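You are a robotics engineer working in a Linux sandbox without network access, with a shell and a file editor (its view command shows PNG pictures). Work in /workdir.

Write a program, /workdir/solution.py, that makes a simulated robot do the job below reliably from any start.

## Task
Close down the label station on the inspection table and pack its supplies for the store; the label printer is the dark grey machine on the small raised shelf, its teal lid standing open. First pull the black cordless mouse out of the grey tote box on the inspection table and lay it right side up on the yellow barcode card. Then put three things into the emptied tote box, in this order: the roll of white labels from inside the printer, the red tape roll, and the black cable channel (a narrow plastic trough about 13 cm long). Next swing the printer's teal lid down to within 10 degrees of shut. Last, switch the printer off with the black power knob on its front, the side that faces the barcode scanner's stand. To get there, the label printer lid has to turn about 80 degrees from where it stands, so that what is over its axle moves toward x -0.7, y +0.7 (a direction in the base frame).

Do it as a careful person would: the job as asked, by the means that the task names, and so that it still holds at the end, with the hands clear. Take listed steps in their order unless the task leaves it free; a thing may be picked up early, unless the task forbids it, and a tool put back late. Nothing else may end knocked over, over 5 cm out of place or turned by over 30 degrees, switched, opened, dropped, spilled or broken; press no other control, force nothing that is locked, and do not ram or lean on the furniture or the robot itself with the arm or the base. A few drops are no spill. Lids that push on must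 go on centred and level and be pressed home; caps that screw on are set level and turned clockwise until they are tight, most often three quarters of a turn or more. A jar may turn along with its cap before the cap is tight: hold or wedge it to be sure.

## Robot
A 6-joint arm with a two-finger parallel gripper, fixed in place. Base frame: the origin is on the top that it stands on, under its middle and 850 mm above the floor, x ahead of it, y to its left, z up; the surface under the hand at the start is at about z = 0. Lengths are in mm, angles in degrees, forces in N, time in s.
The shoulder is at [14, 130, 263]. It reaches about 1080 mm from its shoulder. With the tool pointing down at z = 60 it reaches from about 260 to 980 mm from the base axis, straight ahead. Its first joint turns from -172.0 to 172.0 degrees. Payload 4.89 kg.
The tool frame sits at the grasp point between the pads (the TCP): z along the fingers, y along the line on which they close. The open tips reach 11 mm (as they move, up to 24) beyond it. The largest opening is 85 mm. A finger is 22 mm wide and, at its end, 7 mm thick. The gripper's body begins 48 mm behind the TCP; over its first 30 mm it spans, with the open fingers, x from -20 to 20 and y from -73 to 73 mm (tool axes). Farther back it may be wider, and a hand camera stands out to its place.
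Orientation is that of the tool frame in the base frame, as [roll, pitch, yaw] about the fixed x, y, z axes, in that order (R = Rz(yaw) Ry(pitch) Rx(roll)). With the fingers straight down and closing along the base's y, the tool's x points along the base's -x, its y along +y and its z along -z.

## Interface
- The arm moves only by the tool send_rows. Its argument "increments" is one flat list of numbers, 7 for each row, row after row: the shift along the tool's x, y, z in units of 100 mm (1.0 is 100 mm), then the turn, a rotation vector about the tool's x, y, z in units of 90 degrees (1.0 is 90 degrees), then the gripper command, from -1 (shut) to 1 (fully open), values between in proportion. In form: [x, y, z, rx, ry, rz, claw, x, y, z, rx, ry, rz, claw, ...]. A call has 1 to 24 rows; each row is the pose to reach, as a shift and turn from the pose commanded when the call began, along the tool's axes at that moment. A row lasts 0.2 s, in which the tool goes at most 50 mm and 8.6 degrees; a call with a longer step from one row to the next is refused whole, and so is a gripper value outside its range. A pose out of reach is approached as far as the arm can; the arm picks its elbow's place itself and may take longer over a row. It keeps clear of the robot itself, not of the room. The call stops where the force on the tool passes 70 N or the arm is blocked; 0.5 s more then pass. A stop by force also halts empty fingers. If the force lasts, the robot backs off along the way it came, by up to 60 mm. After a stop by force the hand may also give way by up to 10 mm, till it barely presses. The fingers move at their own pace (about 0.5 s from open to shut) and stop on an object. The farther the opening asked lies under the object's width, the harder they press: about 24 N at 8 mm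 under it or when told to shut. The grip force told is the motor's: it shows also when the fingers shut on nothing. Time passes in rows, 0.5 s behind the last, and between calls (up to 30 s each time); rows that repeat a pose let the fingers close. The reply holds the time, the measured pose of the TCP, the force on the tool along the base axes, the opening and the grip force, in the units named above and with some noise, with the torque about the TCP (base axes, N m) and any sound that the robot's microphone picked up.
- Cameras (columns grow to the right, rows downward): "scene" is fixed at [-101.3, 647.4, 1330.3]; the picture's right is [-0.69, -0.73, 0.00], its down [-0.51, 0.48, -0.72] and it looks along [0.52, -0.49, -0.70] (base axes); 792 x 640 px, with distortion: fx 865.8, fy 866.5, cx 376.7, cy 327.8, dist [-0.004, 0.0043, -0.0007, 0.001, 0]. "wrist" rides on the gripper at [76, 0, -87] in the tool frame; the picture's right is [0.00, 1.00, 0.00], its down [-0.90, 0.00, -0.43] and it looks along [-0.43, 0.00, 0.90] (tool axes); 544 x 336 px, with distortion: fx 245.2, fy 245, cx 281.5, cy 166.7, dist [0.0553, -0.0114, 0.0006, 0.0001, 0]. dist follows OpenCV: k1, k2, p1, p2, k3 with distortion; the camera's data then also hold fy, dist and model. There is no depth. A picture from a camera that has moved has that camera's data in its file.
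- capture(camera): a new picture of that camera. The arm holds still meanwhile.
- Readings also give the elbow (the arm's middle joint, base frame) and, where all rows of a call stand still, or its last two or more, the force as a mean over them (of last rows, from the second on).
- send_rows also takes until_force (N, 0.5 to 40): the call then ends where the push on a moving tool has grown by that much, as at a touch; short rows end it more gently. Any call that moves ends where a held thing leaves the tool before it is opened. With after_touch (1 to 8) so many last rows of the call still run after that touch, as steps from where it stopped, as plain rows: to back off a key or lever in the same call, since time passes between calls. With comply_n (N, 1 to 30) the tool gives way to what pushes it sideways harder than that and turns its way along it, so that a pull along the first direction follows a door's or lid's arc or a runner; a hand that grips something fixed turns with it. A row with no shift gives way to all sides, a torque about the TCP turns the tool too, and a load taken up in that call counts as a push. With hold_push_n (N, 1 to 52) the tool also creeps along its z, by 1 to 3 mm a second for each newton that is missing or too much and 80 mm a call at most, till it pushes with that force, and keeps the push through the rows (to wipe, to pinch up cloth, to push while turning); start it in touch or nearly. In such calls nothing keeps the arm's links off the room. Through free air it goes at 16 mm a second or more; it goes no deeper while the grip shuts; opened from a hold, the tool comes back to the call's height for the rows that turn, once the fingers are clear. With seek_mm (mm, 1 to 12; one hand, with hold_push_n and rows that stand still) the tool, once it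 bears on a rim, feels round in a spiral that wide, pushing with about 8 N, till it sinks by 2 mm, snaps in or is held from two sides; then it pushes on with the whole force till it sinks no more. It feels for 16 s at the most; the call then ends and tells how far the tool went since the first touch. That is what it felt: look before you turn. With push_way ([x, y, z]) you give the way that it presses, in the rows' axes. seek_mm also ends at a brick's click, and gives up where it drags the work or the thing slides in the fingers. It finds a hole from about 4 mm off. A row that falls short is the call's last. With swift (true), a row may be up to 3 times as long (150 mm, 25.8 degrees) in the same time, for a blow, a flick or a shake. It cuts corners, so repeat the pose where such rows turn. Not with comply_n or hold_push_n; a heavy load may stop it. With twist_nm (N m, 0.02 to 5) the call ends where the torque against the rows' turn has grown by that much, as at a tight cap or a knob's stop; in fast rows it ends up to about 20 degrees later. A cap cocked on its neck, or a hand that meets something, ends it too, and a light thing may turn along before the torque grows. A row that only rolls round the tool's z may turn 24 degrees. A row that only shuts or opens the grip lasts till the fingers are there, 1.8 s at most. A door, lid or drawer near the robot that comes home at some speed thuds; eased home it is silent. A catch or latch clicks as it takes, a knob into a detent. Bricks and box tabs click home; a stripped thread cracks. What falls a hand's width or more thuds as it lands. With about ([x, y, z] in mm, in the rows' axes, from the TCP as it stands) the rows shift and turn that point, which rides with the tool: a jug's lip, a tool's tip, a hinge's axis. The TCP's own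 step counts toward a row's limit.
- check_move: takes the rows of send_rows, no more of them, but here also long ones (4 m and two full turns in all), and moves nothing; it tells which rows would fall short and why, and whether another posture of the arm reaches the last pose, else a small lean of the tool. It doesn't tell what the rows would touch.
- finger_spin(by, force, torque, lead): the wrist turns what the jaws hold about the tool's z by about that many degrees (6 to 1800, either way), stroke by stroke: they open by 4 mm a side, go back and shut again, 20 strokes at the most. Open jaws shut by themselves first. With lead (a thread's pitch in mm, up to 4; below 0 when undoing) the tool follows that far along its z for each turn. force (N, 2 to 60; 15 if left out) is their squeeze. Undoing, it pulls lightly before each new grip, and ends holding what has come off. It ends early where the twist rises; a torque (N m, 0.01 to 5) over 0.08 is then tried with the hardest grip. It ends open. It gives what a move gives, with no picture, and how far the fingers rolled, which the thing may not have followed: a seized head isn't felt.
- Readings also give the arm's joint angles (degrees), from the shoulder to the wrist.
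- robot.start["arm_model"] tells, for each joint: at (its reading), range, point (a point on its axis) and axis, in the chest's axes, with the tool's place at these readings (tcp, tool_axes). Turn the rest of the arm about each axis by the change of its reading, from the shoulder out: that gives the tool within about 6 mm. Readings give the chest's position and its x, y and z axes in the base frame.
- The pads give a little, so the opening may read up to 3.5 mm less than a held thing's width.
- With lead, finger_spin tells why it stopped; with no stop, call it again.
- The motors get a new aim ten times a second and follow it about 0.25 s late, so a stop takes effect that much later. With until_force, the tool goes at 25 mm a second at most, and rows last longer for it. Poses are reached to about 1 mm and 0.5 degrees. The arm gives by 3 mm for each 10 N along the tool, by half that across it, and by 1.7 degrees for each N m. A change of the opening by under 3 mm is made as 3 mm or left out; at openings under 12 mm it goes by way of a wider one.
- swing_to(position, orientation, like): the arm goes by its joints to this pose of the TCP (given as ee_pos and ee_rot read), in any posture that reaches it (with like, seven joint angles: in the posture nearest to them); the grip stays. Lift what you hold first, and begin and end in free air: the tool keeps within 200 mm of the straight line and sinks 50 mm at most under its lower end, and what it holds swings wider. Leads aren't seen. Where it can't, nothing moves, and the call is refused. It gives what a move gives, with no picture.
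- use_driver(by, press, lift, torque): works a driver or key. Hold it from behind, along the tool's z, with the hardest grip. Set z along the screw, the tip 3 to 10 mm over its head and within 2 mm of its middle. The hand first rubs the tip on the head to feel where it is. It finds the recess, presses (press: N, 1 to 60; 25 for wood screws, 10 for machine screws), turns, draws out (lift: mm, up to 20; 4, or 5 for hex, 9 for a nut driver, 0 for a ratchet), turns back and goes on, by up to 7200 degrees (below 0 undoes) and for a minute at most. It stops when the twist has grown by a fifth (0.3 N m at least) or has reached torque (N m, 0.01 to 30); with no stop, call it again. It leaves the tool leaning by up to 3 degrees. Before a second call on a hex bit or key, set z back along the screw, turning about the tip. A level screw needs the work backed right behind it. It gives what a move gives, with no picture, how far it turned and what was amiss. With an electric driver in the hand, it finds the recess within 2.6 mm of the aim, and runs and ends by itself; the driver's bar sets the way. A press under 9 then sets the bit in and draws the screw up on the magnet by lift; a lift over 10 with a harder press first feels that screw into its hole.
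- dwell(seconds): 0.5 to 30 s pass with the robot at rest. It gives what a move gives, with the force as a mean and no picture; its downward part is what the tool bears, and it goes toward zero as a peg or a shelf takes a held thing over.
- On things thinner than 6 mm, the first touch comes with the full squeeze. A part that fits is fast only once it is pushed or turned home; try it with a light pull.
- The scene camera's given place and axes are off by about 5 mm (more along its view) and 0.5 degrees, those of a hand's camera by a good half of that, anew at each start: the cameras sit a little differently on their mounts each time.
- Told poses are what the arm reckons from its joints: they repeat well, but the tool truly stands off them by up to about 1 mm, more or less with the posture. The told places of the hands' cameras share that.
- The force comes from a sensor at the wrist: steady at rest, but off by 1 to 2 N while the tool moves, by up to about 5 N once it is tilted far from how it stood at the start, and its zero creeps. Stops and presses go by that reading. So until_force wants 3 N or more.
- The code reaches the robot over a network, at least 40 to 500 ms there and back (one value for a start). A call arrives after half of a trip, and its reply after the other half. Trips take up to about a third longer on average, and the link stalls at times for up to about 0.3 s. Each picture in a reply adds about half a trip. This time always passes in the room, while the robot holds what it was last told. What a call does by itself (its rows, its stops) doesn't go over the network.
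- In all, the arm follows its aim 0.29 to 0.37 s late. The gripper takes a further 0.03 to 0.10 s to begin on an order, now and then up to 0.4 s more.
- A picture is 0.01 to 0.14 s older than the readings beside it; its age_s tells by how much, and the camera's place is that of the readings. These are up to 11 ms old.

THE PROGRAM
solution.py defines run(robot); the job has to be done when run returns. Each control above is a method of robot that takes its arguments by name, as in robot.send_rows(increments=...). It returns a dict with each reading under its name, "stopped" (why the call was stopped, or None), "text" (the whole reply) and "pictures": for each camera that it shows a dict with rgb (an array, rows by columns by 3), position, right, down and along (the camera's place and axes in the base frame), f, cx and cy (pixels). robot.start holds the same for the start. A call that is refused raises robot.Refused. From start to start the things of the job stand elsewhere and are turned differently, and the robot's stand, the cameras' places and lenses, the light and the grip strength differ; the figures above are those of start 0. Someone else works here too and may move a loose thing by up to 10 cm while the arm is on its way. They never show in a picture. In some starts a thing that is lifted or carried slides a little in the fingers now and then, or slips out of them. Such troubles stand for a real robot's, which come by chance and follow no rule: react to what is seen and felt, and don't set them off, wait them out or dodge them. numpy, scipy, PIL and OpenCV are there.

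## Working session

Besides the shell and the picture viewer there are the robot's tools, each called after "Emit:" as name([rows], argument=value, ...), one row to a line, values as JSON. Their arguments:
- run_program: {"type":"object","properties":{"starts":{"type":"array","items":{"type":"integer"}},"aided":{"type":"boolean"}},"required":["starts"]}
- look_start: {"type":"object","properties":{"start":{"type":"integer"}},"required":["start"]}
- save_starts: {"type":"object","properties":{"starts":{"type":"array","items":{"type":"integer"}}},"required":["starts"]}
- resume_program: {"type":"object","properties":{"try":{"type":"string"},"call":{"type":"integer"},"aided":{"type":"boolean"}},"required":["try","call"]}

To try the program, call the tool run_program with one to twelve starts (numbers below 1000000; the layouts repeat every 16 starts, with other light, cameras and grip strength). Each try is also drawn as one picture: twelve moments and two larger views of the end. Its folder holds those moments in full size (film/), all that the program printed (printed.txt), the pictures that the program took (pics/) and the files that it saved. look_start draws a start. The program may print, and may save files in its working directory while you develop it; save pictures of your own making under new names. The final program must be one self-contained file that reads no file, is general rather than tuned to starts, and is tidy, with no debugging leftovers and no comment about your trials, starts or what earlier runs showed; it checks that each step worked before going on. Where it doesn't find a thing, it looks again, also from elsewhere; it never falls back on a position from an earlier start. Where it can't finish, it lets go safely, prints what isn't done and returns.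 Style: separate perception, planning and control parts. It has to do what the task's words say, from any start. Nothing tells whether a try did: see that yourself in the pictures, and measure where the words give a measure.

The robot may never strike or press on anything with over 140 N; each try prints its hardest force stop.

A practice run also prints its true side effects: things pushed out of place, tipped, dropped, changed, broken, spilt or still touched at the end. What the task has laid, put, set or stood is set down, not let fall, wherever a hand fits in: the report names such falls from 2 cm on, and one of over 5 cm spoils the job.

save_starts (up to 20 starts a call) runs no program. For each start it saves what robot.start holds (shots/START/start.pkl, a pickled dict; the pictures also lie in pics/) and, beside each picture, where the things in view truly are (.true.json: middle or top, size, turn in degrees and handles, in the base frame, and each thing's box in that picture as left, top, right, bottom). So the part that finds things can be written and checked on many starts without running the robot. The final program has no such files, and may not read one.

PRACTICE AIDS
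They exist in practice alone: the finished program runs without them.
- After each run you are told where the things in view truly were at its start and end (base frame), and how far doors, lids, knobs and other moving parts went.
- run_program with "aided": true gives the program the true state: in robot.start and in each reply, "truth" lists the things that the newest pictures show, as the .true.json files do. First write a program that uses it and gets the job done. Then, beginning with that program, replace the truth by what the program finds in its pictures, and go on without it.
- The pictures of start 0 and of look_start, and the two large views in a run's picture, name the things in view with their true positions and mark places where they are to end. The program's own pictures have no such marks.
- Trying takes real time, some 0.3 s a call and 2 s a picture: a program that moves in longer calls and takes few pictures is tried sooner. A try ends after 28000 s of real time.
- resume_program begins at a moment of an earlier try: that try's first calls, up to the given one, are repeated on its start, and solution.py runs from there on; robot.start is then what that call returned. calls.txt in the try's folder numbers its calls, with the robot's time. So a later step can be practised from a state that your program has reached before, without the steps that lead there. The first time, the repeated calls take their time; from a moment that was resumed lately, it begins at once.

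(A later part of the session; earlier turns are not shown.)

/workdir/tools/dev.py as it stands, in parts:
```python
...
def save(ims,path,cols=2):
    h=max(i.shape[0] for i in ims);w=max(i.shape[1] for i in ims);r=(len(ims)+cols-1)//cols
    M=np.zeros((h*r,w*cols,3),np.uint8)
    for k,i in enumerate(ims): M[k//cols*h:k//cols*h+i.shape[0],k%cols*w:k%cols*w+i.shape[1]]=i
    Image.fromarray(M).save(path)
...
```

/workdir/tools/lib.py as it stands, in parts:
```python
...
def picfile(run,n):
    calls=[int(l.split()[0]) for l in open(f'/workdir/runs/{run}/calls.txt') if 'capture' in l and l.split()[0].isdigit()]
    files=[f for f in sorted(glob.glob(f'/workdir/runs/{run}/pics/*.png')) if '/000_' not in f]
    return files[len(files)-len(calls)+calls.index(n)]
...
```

View /workdir/view/m.png

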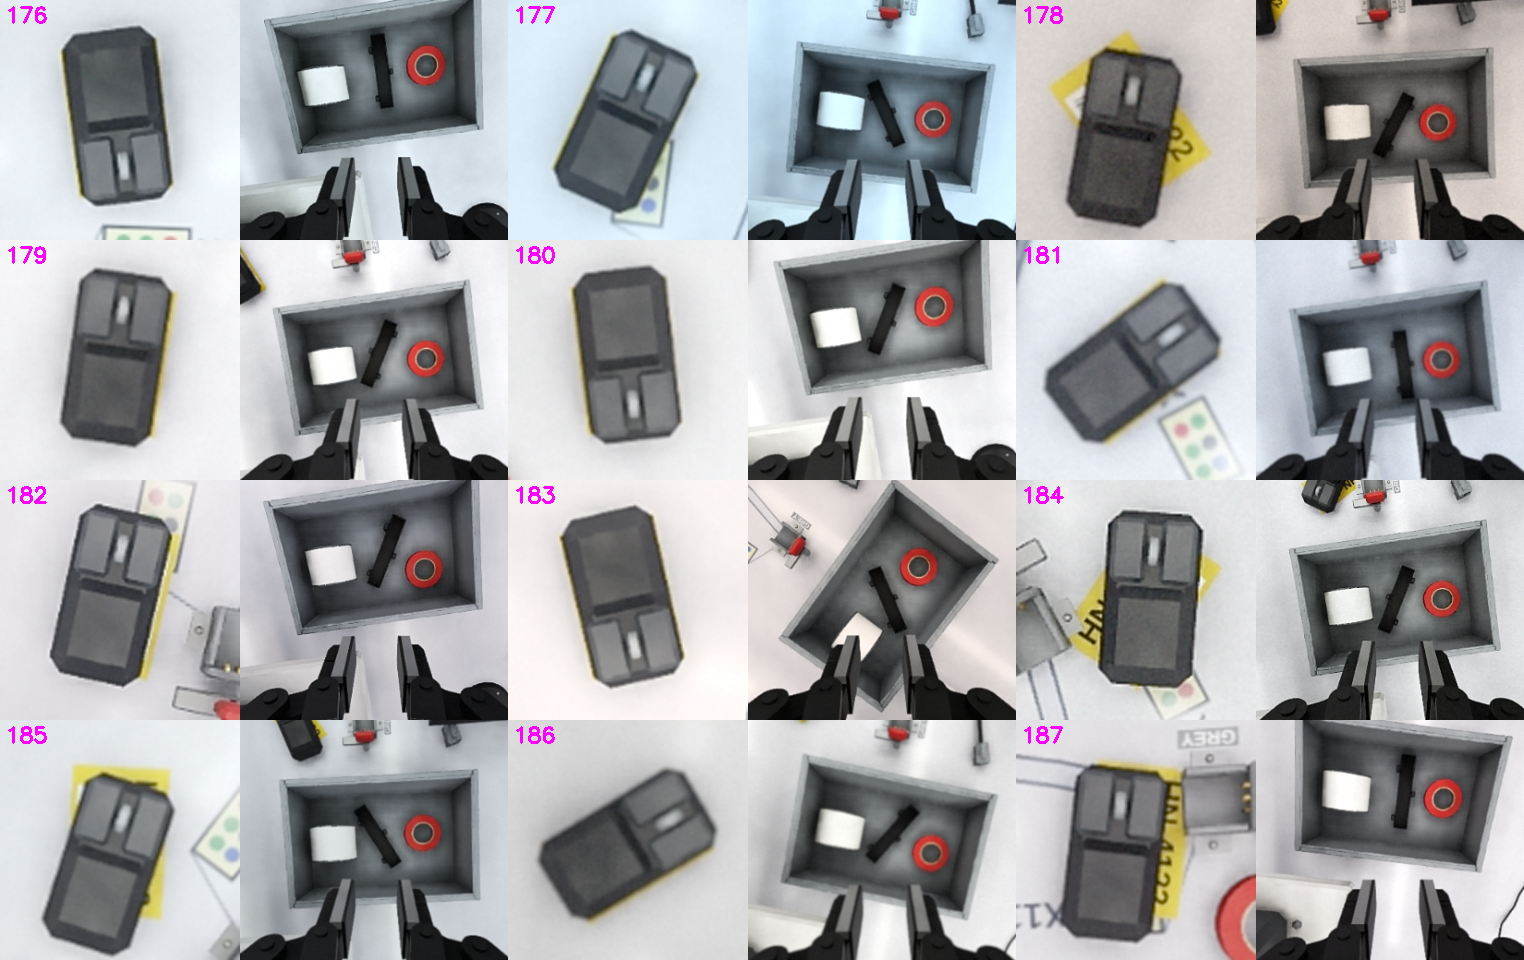

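```bash
cd /workdir && cat tools/mont.py | head -40; echo ----; cat tools/lib.py | head -60; echo ----; cat /tmp/eyes.py; echo ----; for s in 178 180 181 182 184 185; do echo "== $s"; cat runs/045_start$s/printed.txt | tail -8; ls runs/045_start$s | head; done
```

```text
import sys
from PIL import Image, ImageDraw
def mont(files,out,cols,scale=1.0):
    ims=[Image.open(f).convert('RGB') for f in files]
    w=max(i.width for i in ims);h=max(i.height for i in ims)
    w=int(w*scale);h=int(h*scale)
    rows=(len(ims)+cols-1)//cols
    M=Image.new('RGB',(w*cols,h*rows))
    for k,(i,f) in enumerate(zip(ims,files)):
        i=i.resize((int(i.width*scale),int(i.height*scale)),Image.LANCZOS)
        ImageDraw.Draw(i).text((3,3),f[-40:],fill=(255,0,255))
        M.paste(i,((k%cols)*w,(k//cols)*h))
    M.save(out)
if __name__=='__main__':
    mont(sys.argv[4:],sys.argv[1],int(sys.argv[2]),float(sys.argv[3]))
----
import sys,glob,json,os;sys.path.insert(0,'/workdir/tools')
import dev,numpy as np,cv2
for f in sorted(glob.glob('/workdir/parts/[a-z]_*.py')): exec(compile(open(f).read(),f,'exec'),globals())
def Sof(s):
    R,o=dev.station(s);return pose(o,R)
def tool_of(d):
    # tool pose from told wrist camera
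    R=Rotation.from_matrix(np.column_stack([d['right'],d['down'],d['along']])).as_matrix()
    a=np.radians(25.5);C=pose((76,0,-87),np.column_stack([EY,[-np.cos(a),0,-np.sin(a)],[-np.sin(a),0,np.cos(a)]]))
    return pose(d['position'],R)@inverse(C)
def wpic(path,gap=85,mount=np.eye(4)):
    d=dev.loadpic(path);b=moved_balls(tool_of(d),np.vstack([body_balls(gap),finger_balls(gap)]));p=Picture(d,Camera.told_pose(d)@mount,b);p.rgb=d['rgb'];p.path=path;return p
def draw(p,items,sc=2,gamma=.6):
    im=cv2.resize((255*(p.rgb/255.)**gamma).astype(np.uint8),None,fx=sc,fy=sc,interpolation=cv2.INTER_CUBIC)
    for edges,colour,T in items:
        m=match_edges(p,edges,colour,T,2)
        for uv,o,s,px in zip(p.project(m.point),m.offset,m.strength,m.pixel):
            cv2.circle(im,tuple((((uv+.5)*sc-.5)*16).astype(int).tolist()),20,(0,255,0) if s>.3 and abs(o)<1.5+1.2*px else (255,0,255),-1,cv2.LINE_AA,4)
    return im
def bundle(model,x0,sx,groups,colour='light',iters=(8,5,3,2,2,2),sm=(2.5,.3),sp=(.5,.05),fixed=None):
    """groups: list of (pictures, true pose); returns x, per group (pose error, mount)"""
    x=np.array(x0,float);n=len(x);G=len(groups);tot=np.zeros(n+9*G);T=[g[1].copy() for g in groups]
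    spread=np.r_[sx,np.tile([sp[0],sp[0],np.radians(sp[1])]+[sm[0]]*3+[np.radians(sm[1])]*3,G)]
    for reach in iters:
        E=model(x);dE=[(model(x+1e-4*np.eye(n)[i]).point-E.point)/1e-4 for i in range(n)];J=[];r=[];W=[];PX=[]
        for g,(ps,_) in enumerate(groups):
            for p in ps:
                pts,ac,act=(v[0] for v in E.seen_from(p.eye,T[g][None]));sh=act&p.shows(pts);m=match_edges(p,E,colour,T[g],reach)
                j=np.zeros((sh.sum(),n+9*G))
                for i in range(n): j[:,i]=np.sum(dE[i][sh]@T[g][:3,:3].T*m.across,axis=1)
                o=n+9*g;j[:,o:o+3]=np.c_[m.across[:,:2],np.cross(m.point-T[g][:3,3],m.across)[:,2]]
                j[:,o+3:o+9]=-np.c_[m.across@p.pose[:3,:3],np.cross(m.point-p.eye,m.across)@p.pose[:3,:3]]
                J.append(j);r.append(m.offset);W.append(m.strength);PX.append(m.pixel)
        J,r,W,PX=map(np.concatenate,(J,r,W,PX));st=np.zeros(len(tot))
        for _ in range(6):
            w=W/PX**2/(1+((r-J@st)/np.maximum(PX,reach/4))**2);H=(J.T*w)@J+np.diag(spread**-2.);st=np.linalg.solve(H,(J.T*w)@r-tot/spread**2)
        tot+=st;x+=st[:n]
        for g,(ps,_) in enumerate(groups):
            s=st[n+9*g:n+9*g+9];T[g]=shifted(swung(T[g][:3,3],EZ,np.degrees(s[2]))@T[g],(s[0],s[1],0));c=pose(s[3:6],Rotation.from_rotvec(s[6:]).as_matrix())
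            for p in ps: p.pose=p.pose@c
    print('median px',np.median(abs(r/PX)).round(2),'x',x.round(1).tolist(),'sd',np.sqrt(np.diag(np.linalg.inv(H))[:n]).round(1).tolist())
    out=tot[n:].reshape(G,9).copy();out[:,[2,6,7,8]]=np.degrees(out[:,[2,6,7,8]]);return x,out,T
np.set_printoptions(suppress=True,linewidth=200,legacy='1.25')
def spic(s,path=None,start=None):
    st=start or dev.load_start(s);d=st['pictures']['scene'];kin=Kinematics(st);q=np.delete(st['joint angles'],2)
    c,r=kin.arm_balls(q);b=moved_balls(kin.forward(q)[0],body_balls(85));p=Picture(d,Camera.told_pose(d),np.vstack([np.c_[c[0],r],b]));p.rgb=d['rgb'];return p
def tpose(s,name):
    S=Sof(s)
    if name=='cable channel' and s%16==0: return S@upright((138,-123,0),-14)
    for c in('scene','wrist'):
        for t in json.load(open(f'/workdir/shots/{s%16}/pics/000_{c}.true.json'))['things']:
            if t['name']==name:
                p=np.array(t.get('centre',t.get('top')),float)
                if name=='tape roll' and np.linalg.norm(place(inverse(S),p)[:2]-(356,-470))<20: continue
                p[2]=4 if name=='cordless mouse' else 0
                return upright(p,t['yaw']+90*(name=='cordless mouse'))
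def err(T,U,period=180):
    e=inverse(U)@T;return f'({e[0,3]:.1f},{e[1,3]:.1f},{wrap(yaw_of(e),period) if period else 0:.1f})'

def picfile(run,n):
----
import sys;sys.path.insert(0,'/workdir/tools')
from lib import *
run=sys.argv[1];s=int(run.split('start')[1]);S=Sof(s)
calls=[(int(l.split()[0]),l.split()[1]) for l in open(f'/workdir/runs/{run}/calls.txt') if 'capture' in l]
for n,t in calls:
    f=picfile(run,n)
    if 'wrist' in f:
        T=inverse(S)@tool_of(dev.loadpic(f));print(f"{n}@{t}({T[0,3]:.0f},{T[1,3]:.0f},{T[2,3]:.0f}|{yaw_of(T):.0f},t{np.degrees(np.arccos(-T[2,2])):.0f})",end=' ')
    else: print(n,'scene',end=' ')
----
== 178
The label station is closed down.
calls.txt
film
film.png
pics
printed.txt
solution.py
== 180
The label station is closed down.
calls.txt
film
film.png
pics
printed.txt
solution.py
== 181
The label station is closed down.
calls.txt
film
film.png
pics
printed.txt
solution.py
== 182
The label station is closed down.
calls.txt
film
film.png
pics
printed.txt
solution.py
== 184
The label station is closed down.
calls.txt
film
film.png
pics
printed.txt
solution.py
== 185
The label station is closed down.
calls.txt
film
film.png
pics
printed.txt
solution.py
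```

```bash
cd /workdir && cut -c1-220 runs/045_start181/calls.txt | sed -n 1,45p
```

```text
1 5.6 s send_rows
2 6.0 s capture
3 10.2 s send_rows
4 10.5 s capture
5 16.5 s send_rows
6 19.5 s send_rows
7 19.8 s capture
8 25.4 s send_rows
9 25.7 s capture
10 31.5 s send_rows
11 31.8 s capture
12 37.6 s send_rows
13 38.0 s capture
14 39.9 s send_rows
15 43.9 s send_rows
16 44.3 s capture
17 47.2 s send_rows
18 53.9 s send_rows
19 55.9 s send_rows
20 59.2 s send_rows
21 60.9 s send_rows
22 62.7 s send_rows
23 66.1 s send_rows
24 69.4 s send_rows
25 69.7 s capture
26 73.2 s send_rows
27 73.5 s capture
28 78.7 s send_rows
29 79.0 s capture
30 81.7 s send_rows
31 88.3 s send_rows
32 90.1 s send_rows
33 92.7 s send_rows
34 95.4 s send_rows
35 100.9 s send_rows
36 101.2 s capture
37 105.4 s send_rows
38 105.7 s capture
39 111.6 s send_rows
40 113.4 s send_rows
41 115.7 s send_rows
42 118.0 s send_rows
43 121.0 s send_rows
44 121.3 s capture
45 125.3 s send_rows
```

```bash
cd /workdir && cat > /tmp/slips.py <<'E'
import sys;sys.path.insert(0,'/workdir/tools')
from lib import *
from PIL import Image,ImageDraw
def sheet(spec,out,cols=5,sc=.56):
    tiles=[]
    for run,a,b in spec:
        row=[]
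        for n in range(a,b+1):
            for f in sorted(glob.glob(f'/workdir/runs/{run}/pics/*wrist*.png')):
                pass
        calls=[int(l.split()[0]) for l in open(f'/workdir/runs/{run}/calls.txt') if 'capture' in l]
        for n in calls:
            if a<=n<=b:
                f=picfile(run,n)
                im=Image.open(f).convert('RGB').resize((int(544*sc),int(336*sc)),Image.LANCZOS)
                im=im.point(lambda v:int(255*(v/255)**.7))
                ImageDraw.Draw(im).text((3,3),f'{run[-3:]} call {n}',fill=(255,0,255));row.append(im)
        while len(row)%cols: row.append(None)
        tiles+=row
    w,h=int(544*sc),int(336*sc);M=Image.new('RGB',(w*cols,h*(len(tiles)//cols)))
    for k,t in enumerate(tiles):
        if t: M.paste(t,((k%cols)*w,(k//cols)*h))
    M.save(out)
sheet([('045_start178',16,60),('045_start180',16,36),('045_start181',16,36)],'/workdir/view/s1.png')
sheet([('045_start184',16,50),('045_start182',86,112),('045_start185',62,92)],'/workdir/view/s2.png')
sheet([('045_start180',48,76)],'/workdir/view/s3.png',cols=3,sc=.9)
E
python3 /tmp/slips.py; ls runs/045_start181/pics | head -8; ls runs/045_start181/pics | wc -l
```

```text
000_scene.json
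000_scene.png
000_wrist.json
000_wrist.png
003_wrist.json
003_wrist.png
005_wrist.json
005_wrist.png
78
```

View /workdir/view/s1.png

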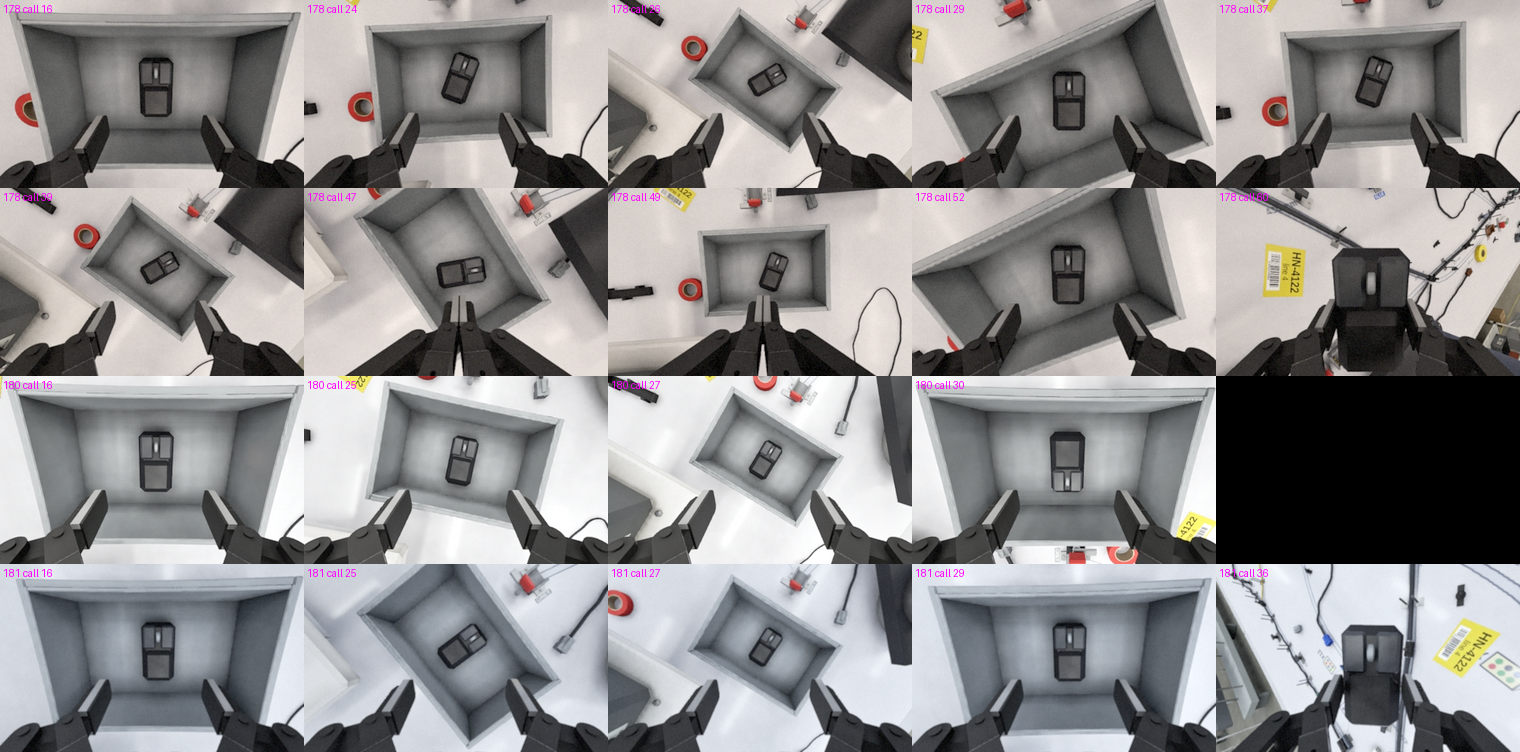

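View /workdir/view/s2.png

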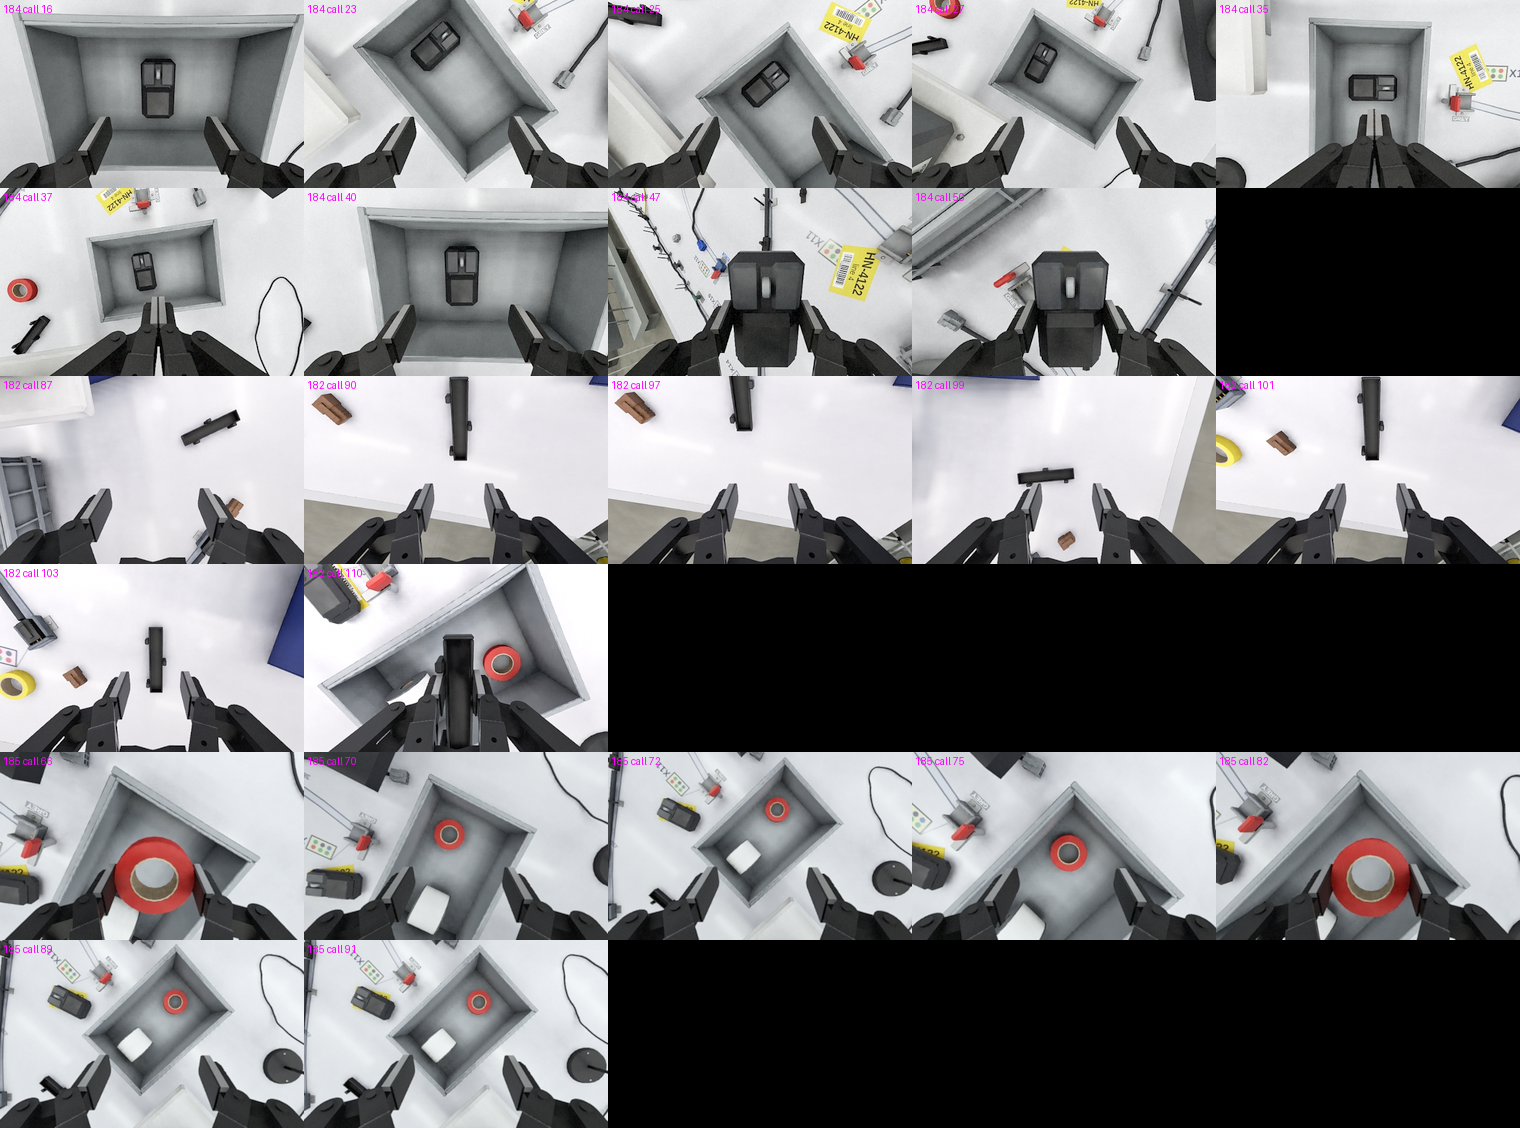

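View /workdir/view/s3.png

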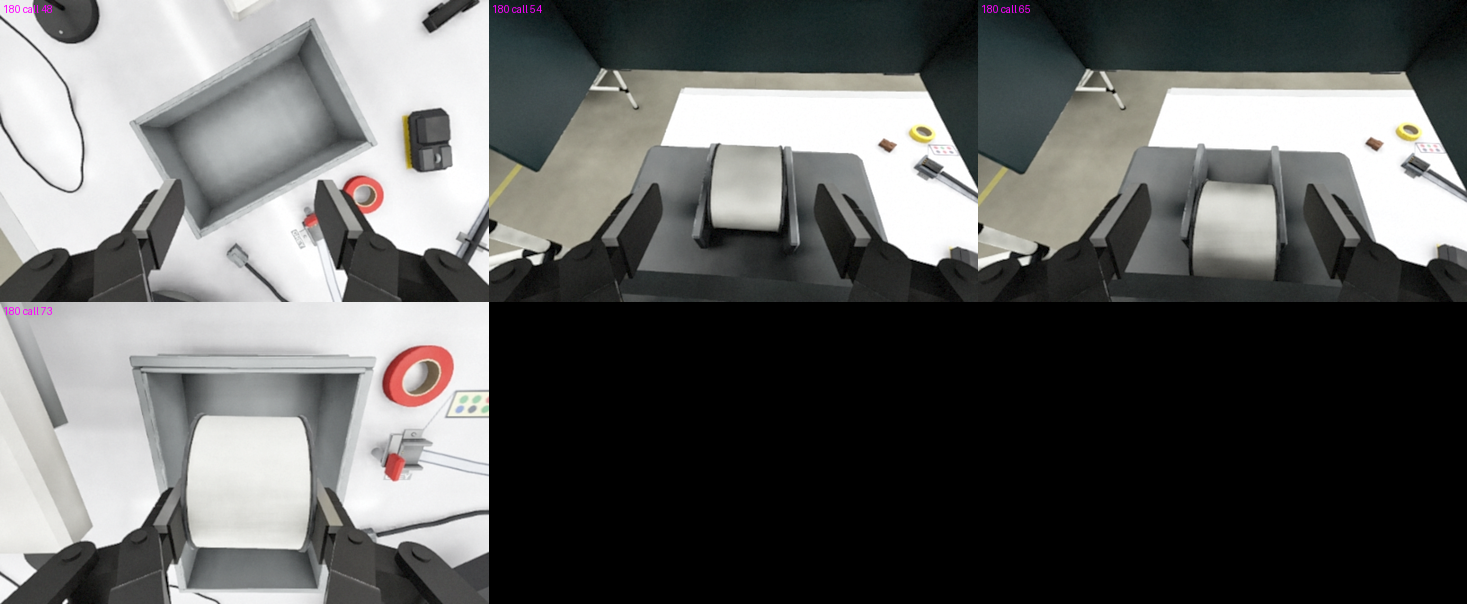

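```bash
cd /workdir && cmp solution.py runs/045_start187/solution.py && echo "identical to the tried file"; python3 -m py_compile solution.py && echo compiles; grep -nE "^(import|from) " solution.py; echo "-- file access / aids / leftovers:"; grep -nE "\bopen\(|np\.load|np\.save|imread|imwrite|pickle|truth|TODO|debug|\btrial|earlier run|start [0-9]" solution.py; echo "-- prints:"; grep -n "print(" solution.py
```

```text
identical to the tried file
compiles
6:from collections import namedtuple
7:from itertools import islice, product
9:import cv2
10:import numpy as np
11:from scipy import ndimage, spatial
12:from scipy.spatial.transform import Rotation
-- file access / aids / leftovers:
-- prints:
2113:        print("The label station is closed down.")
2115:        print(f"Stopped, as {trouble}. Not done: {'; '.join(name for name, _ in steps)}.")
2119:        print(f"The hand could not be withdrawn: {trouble}.")
```

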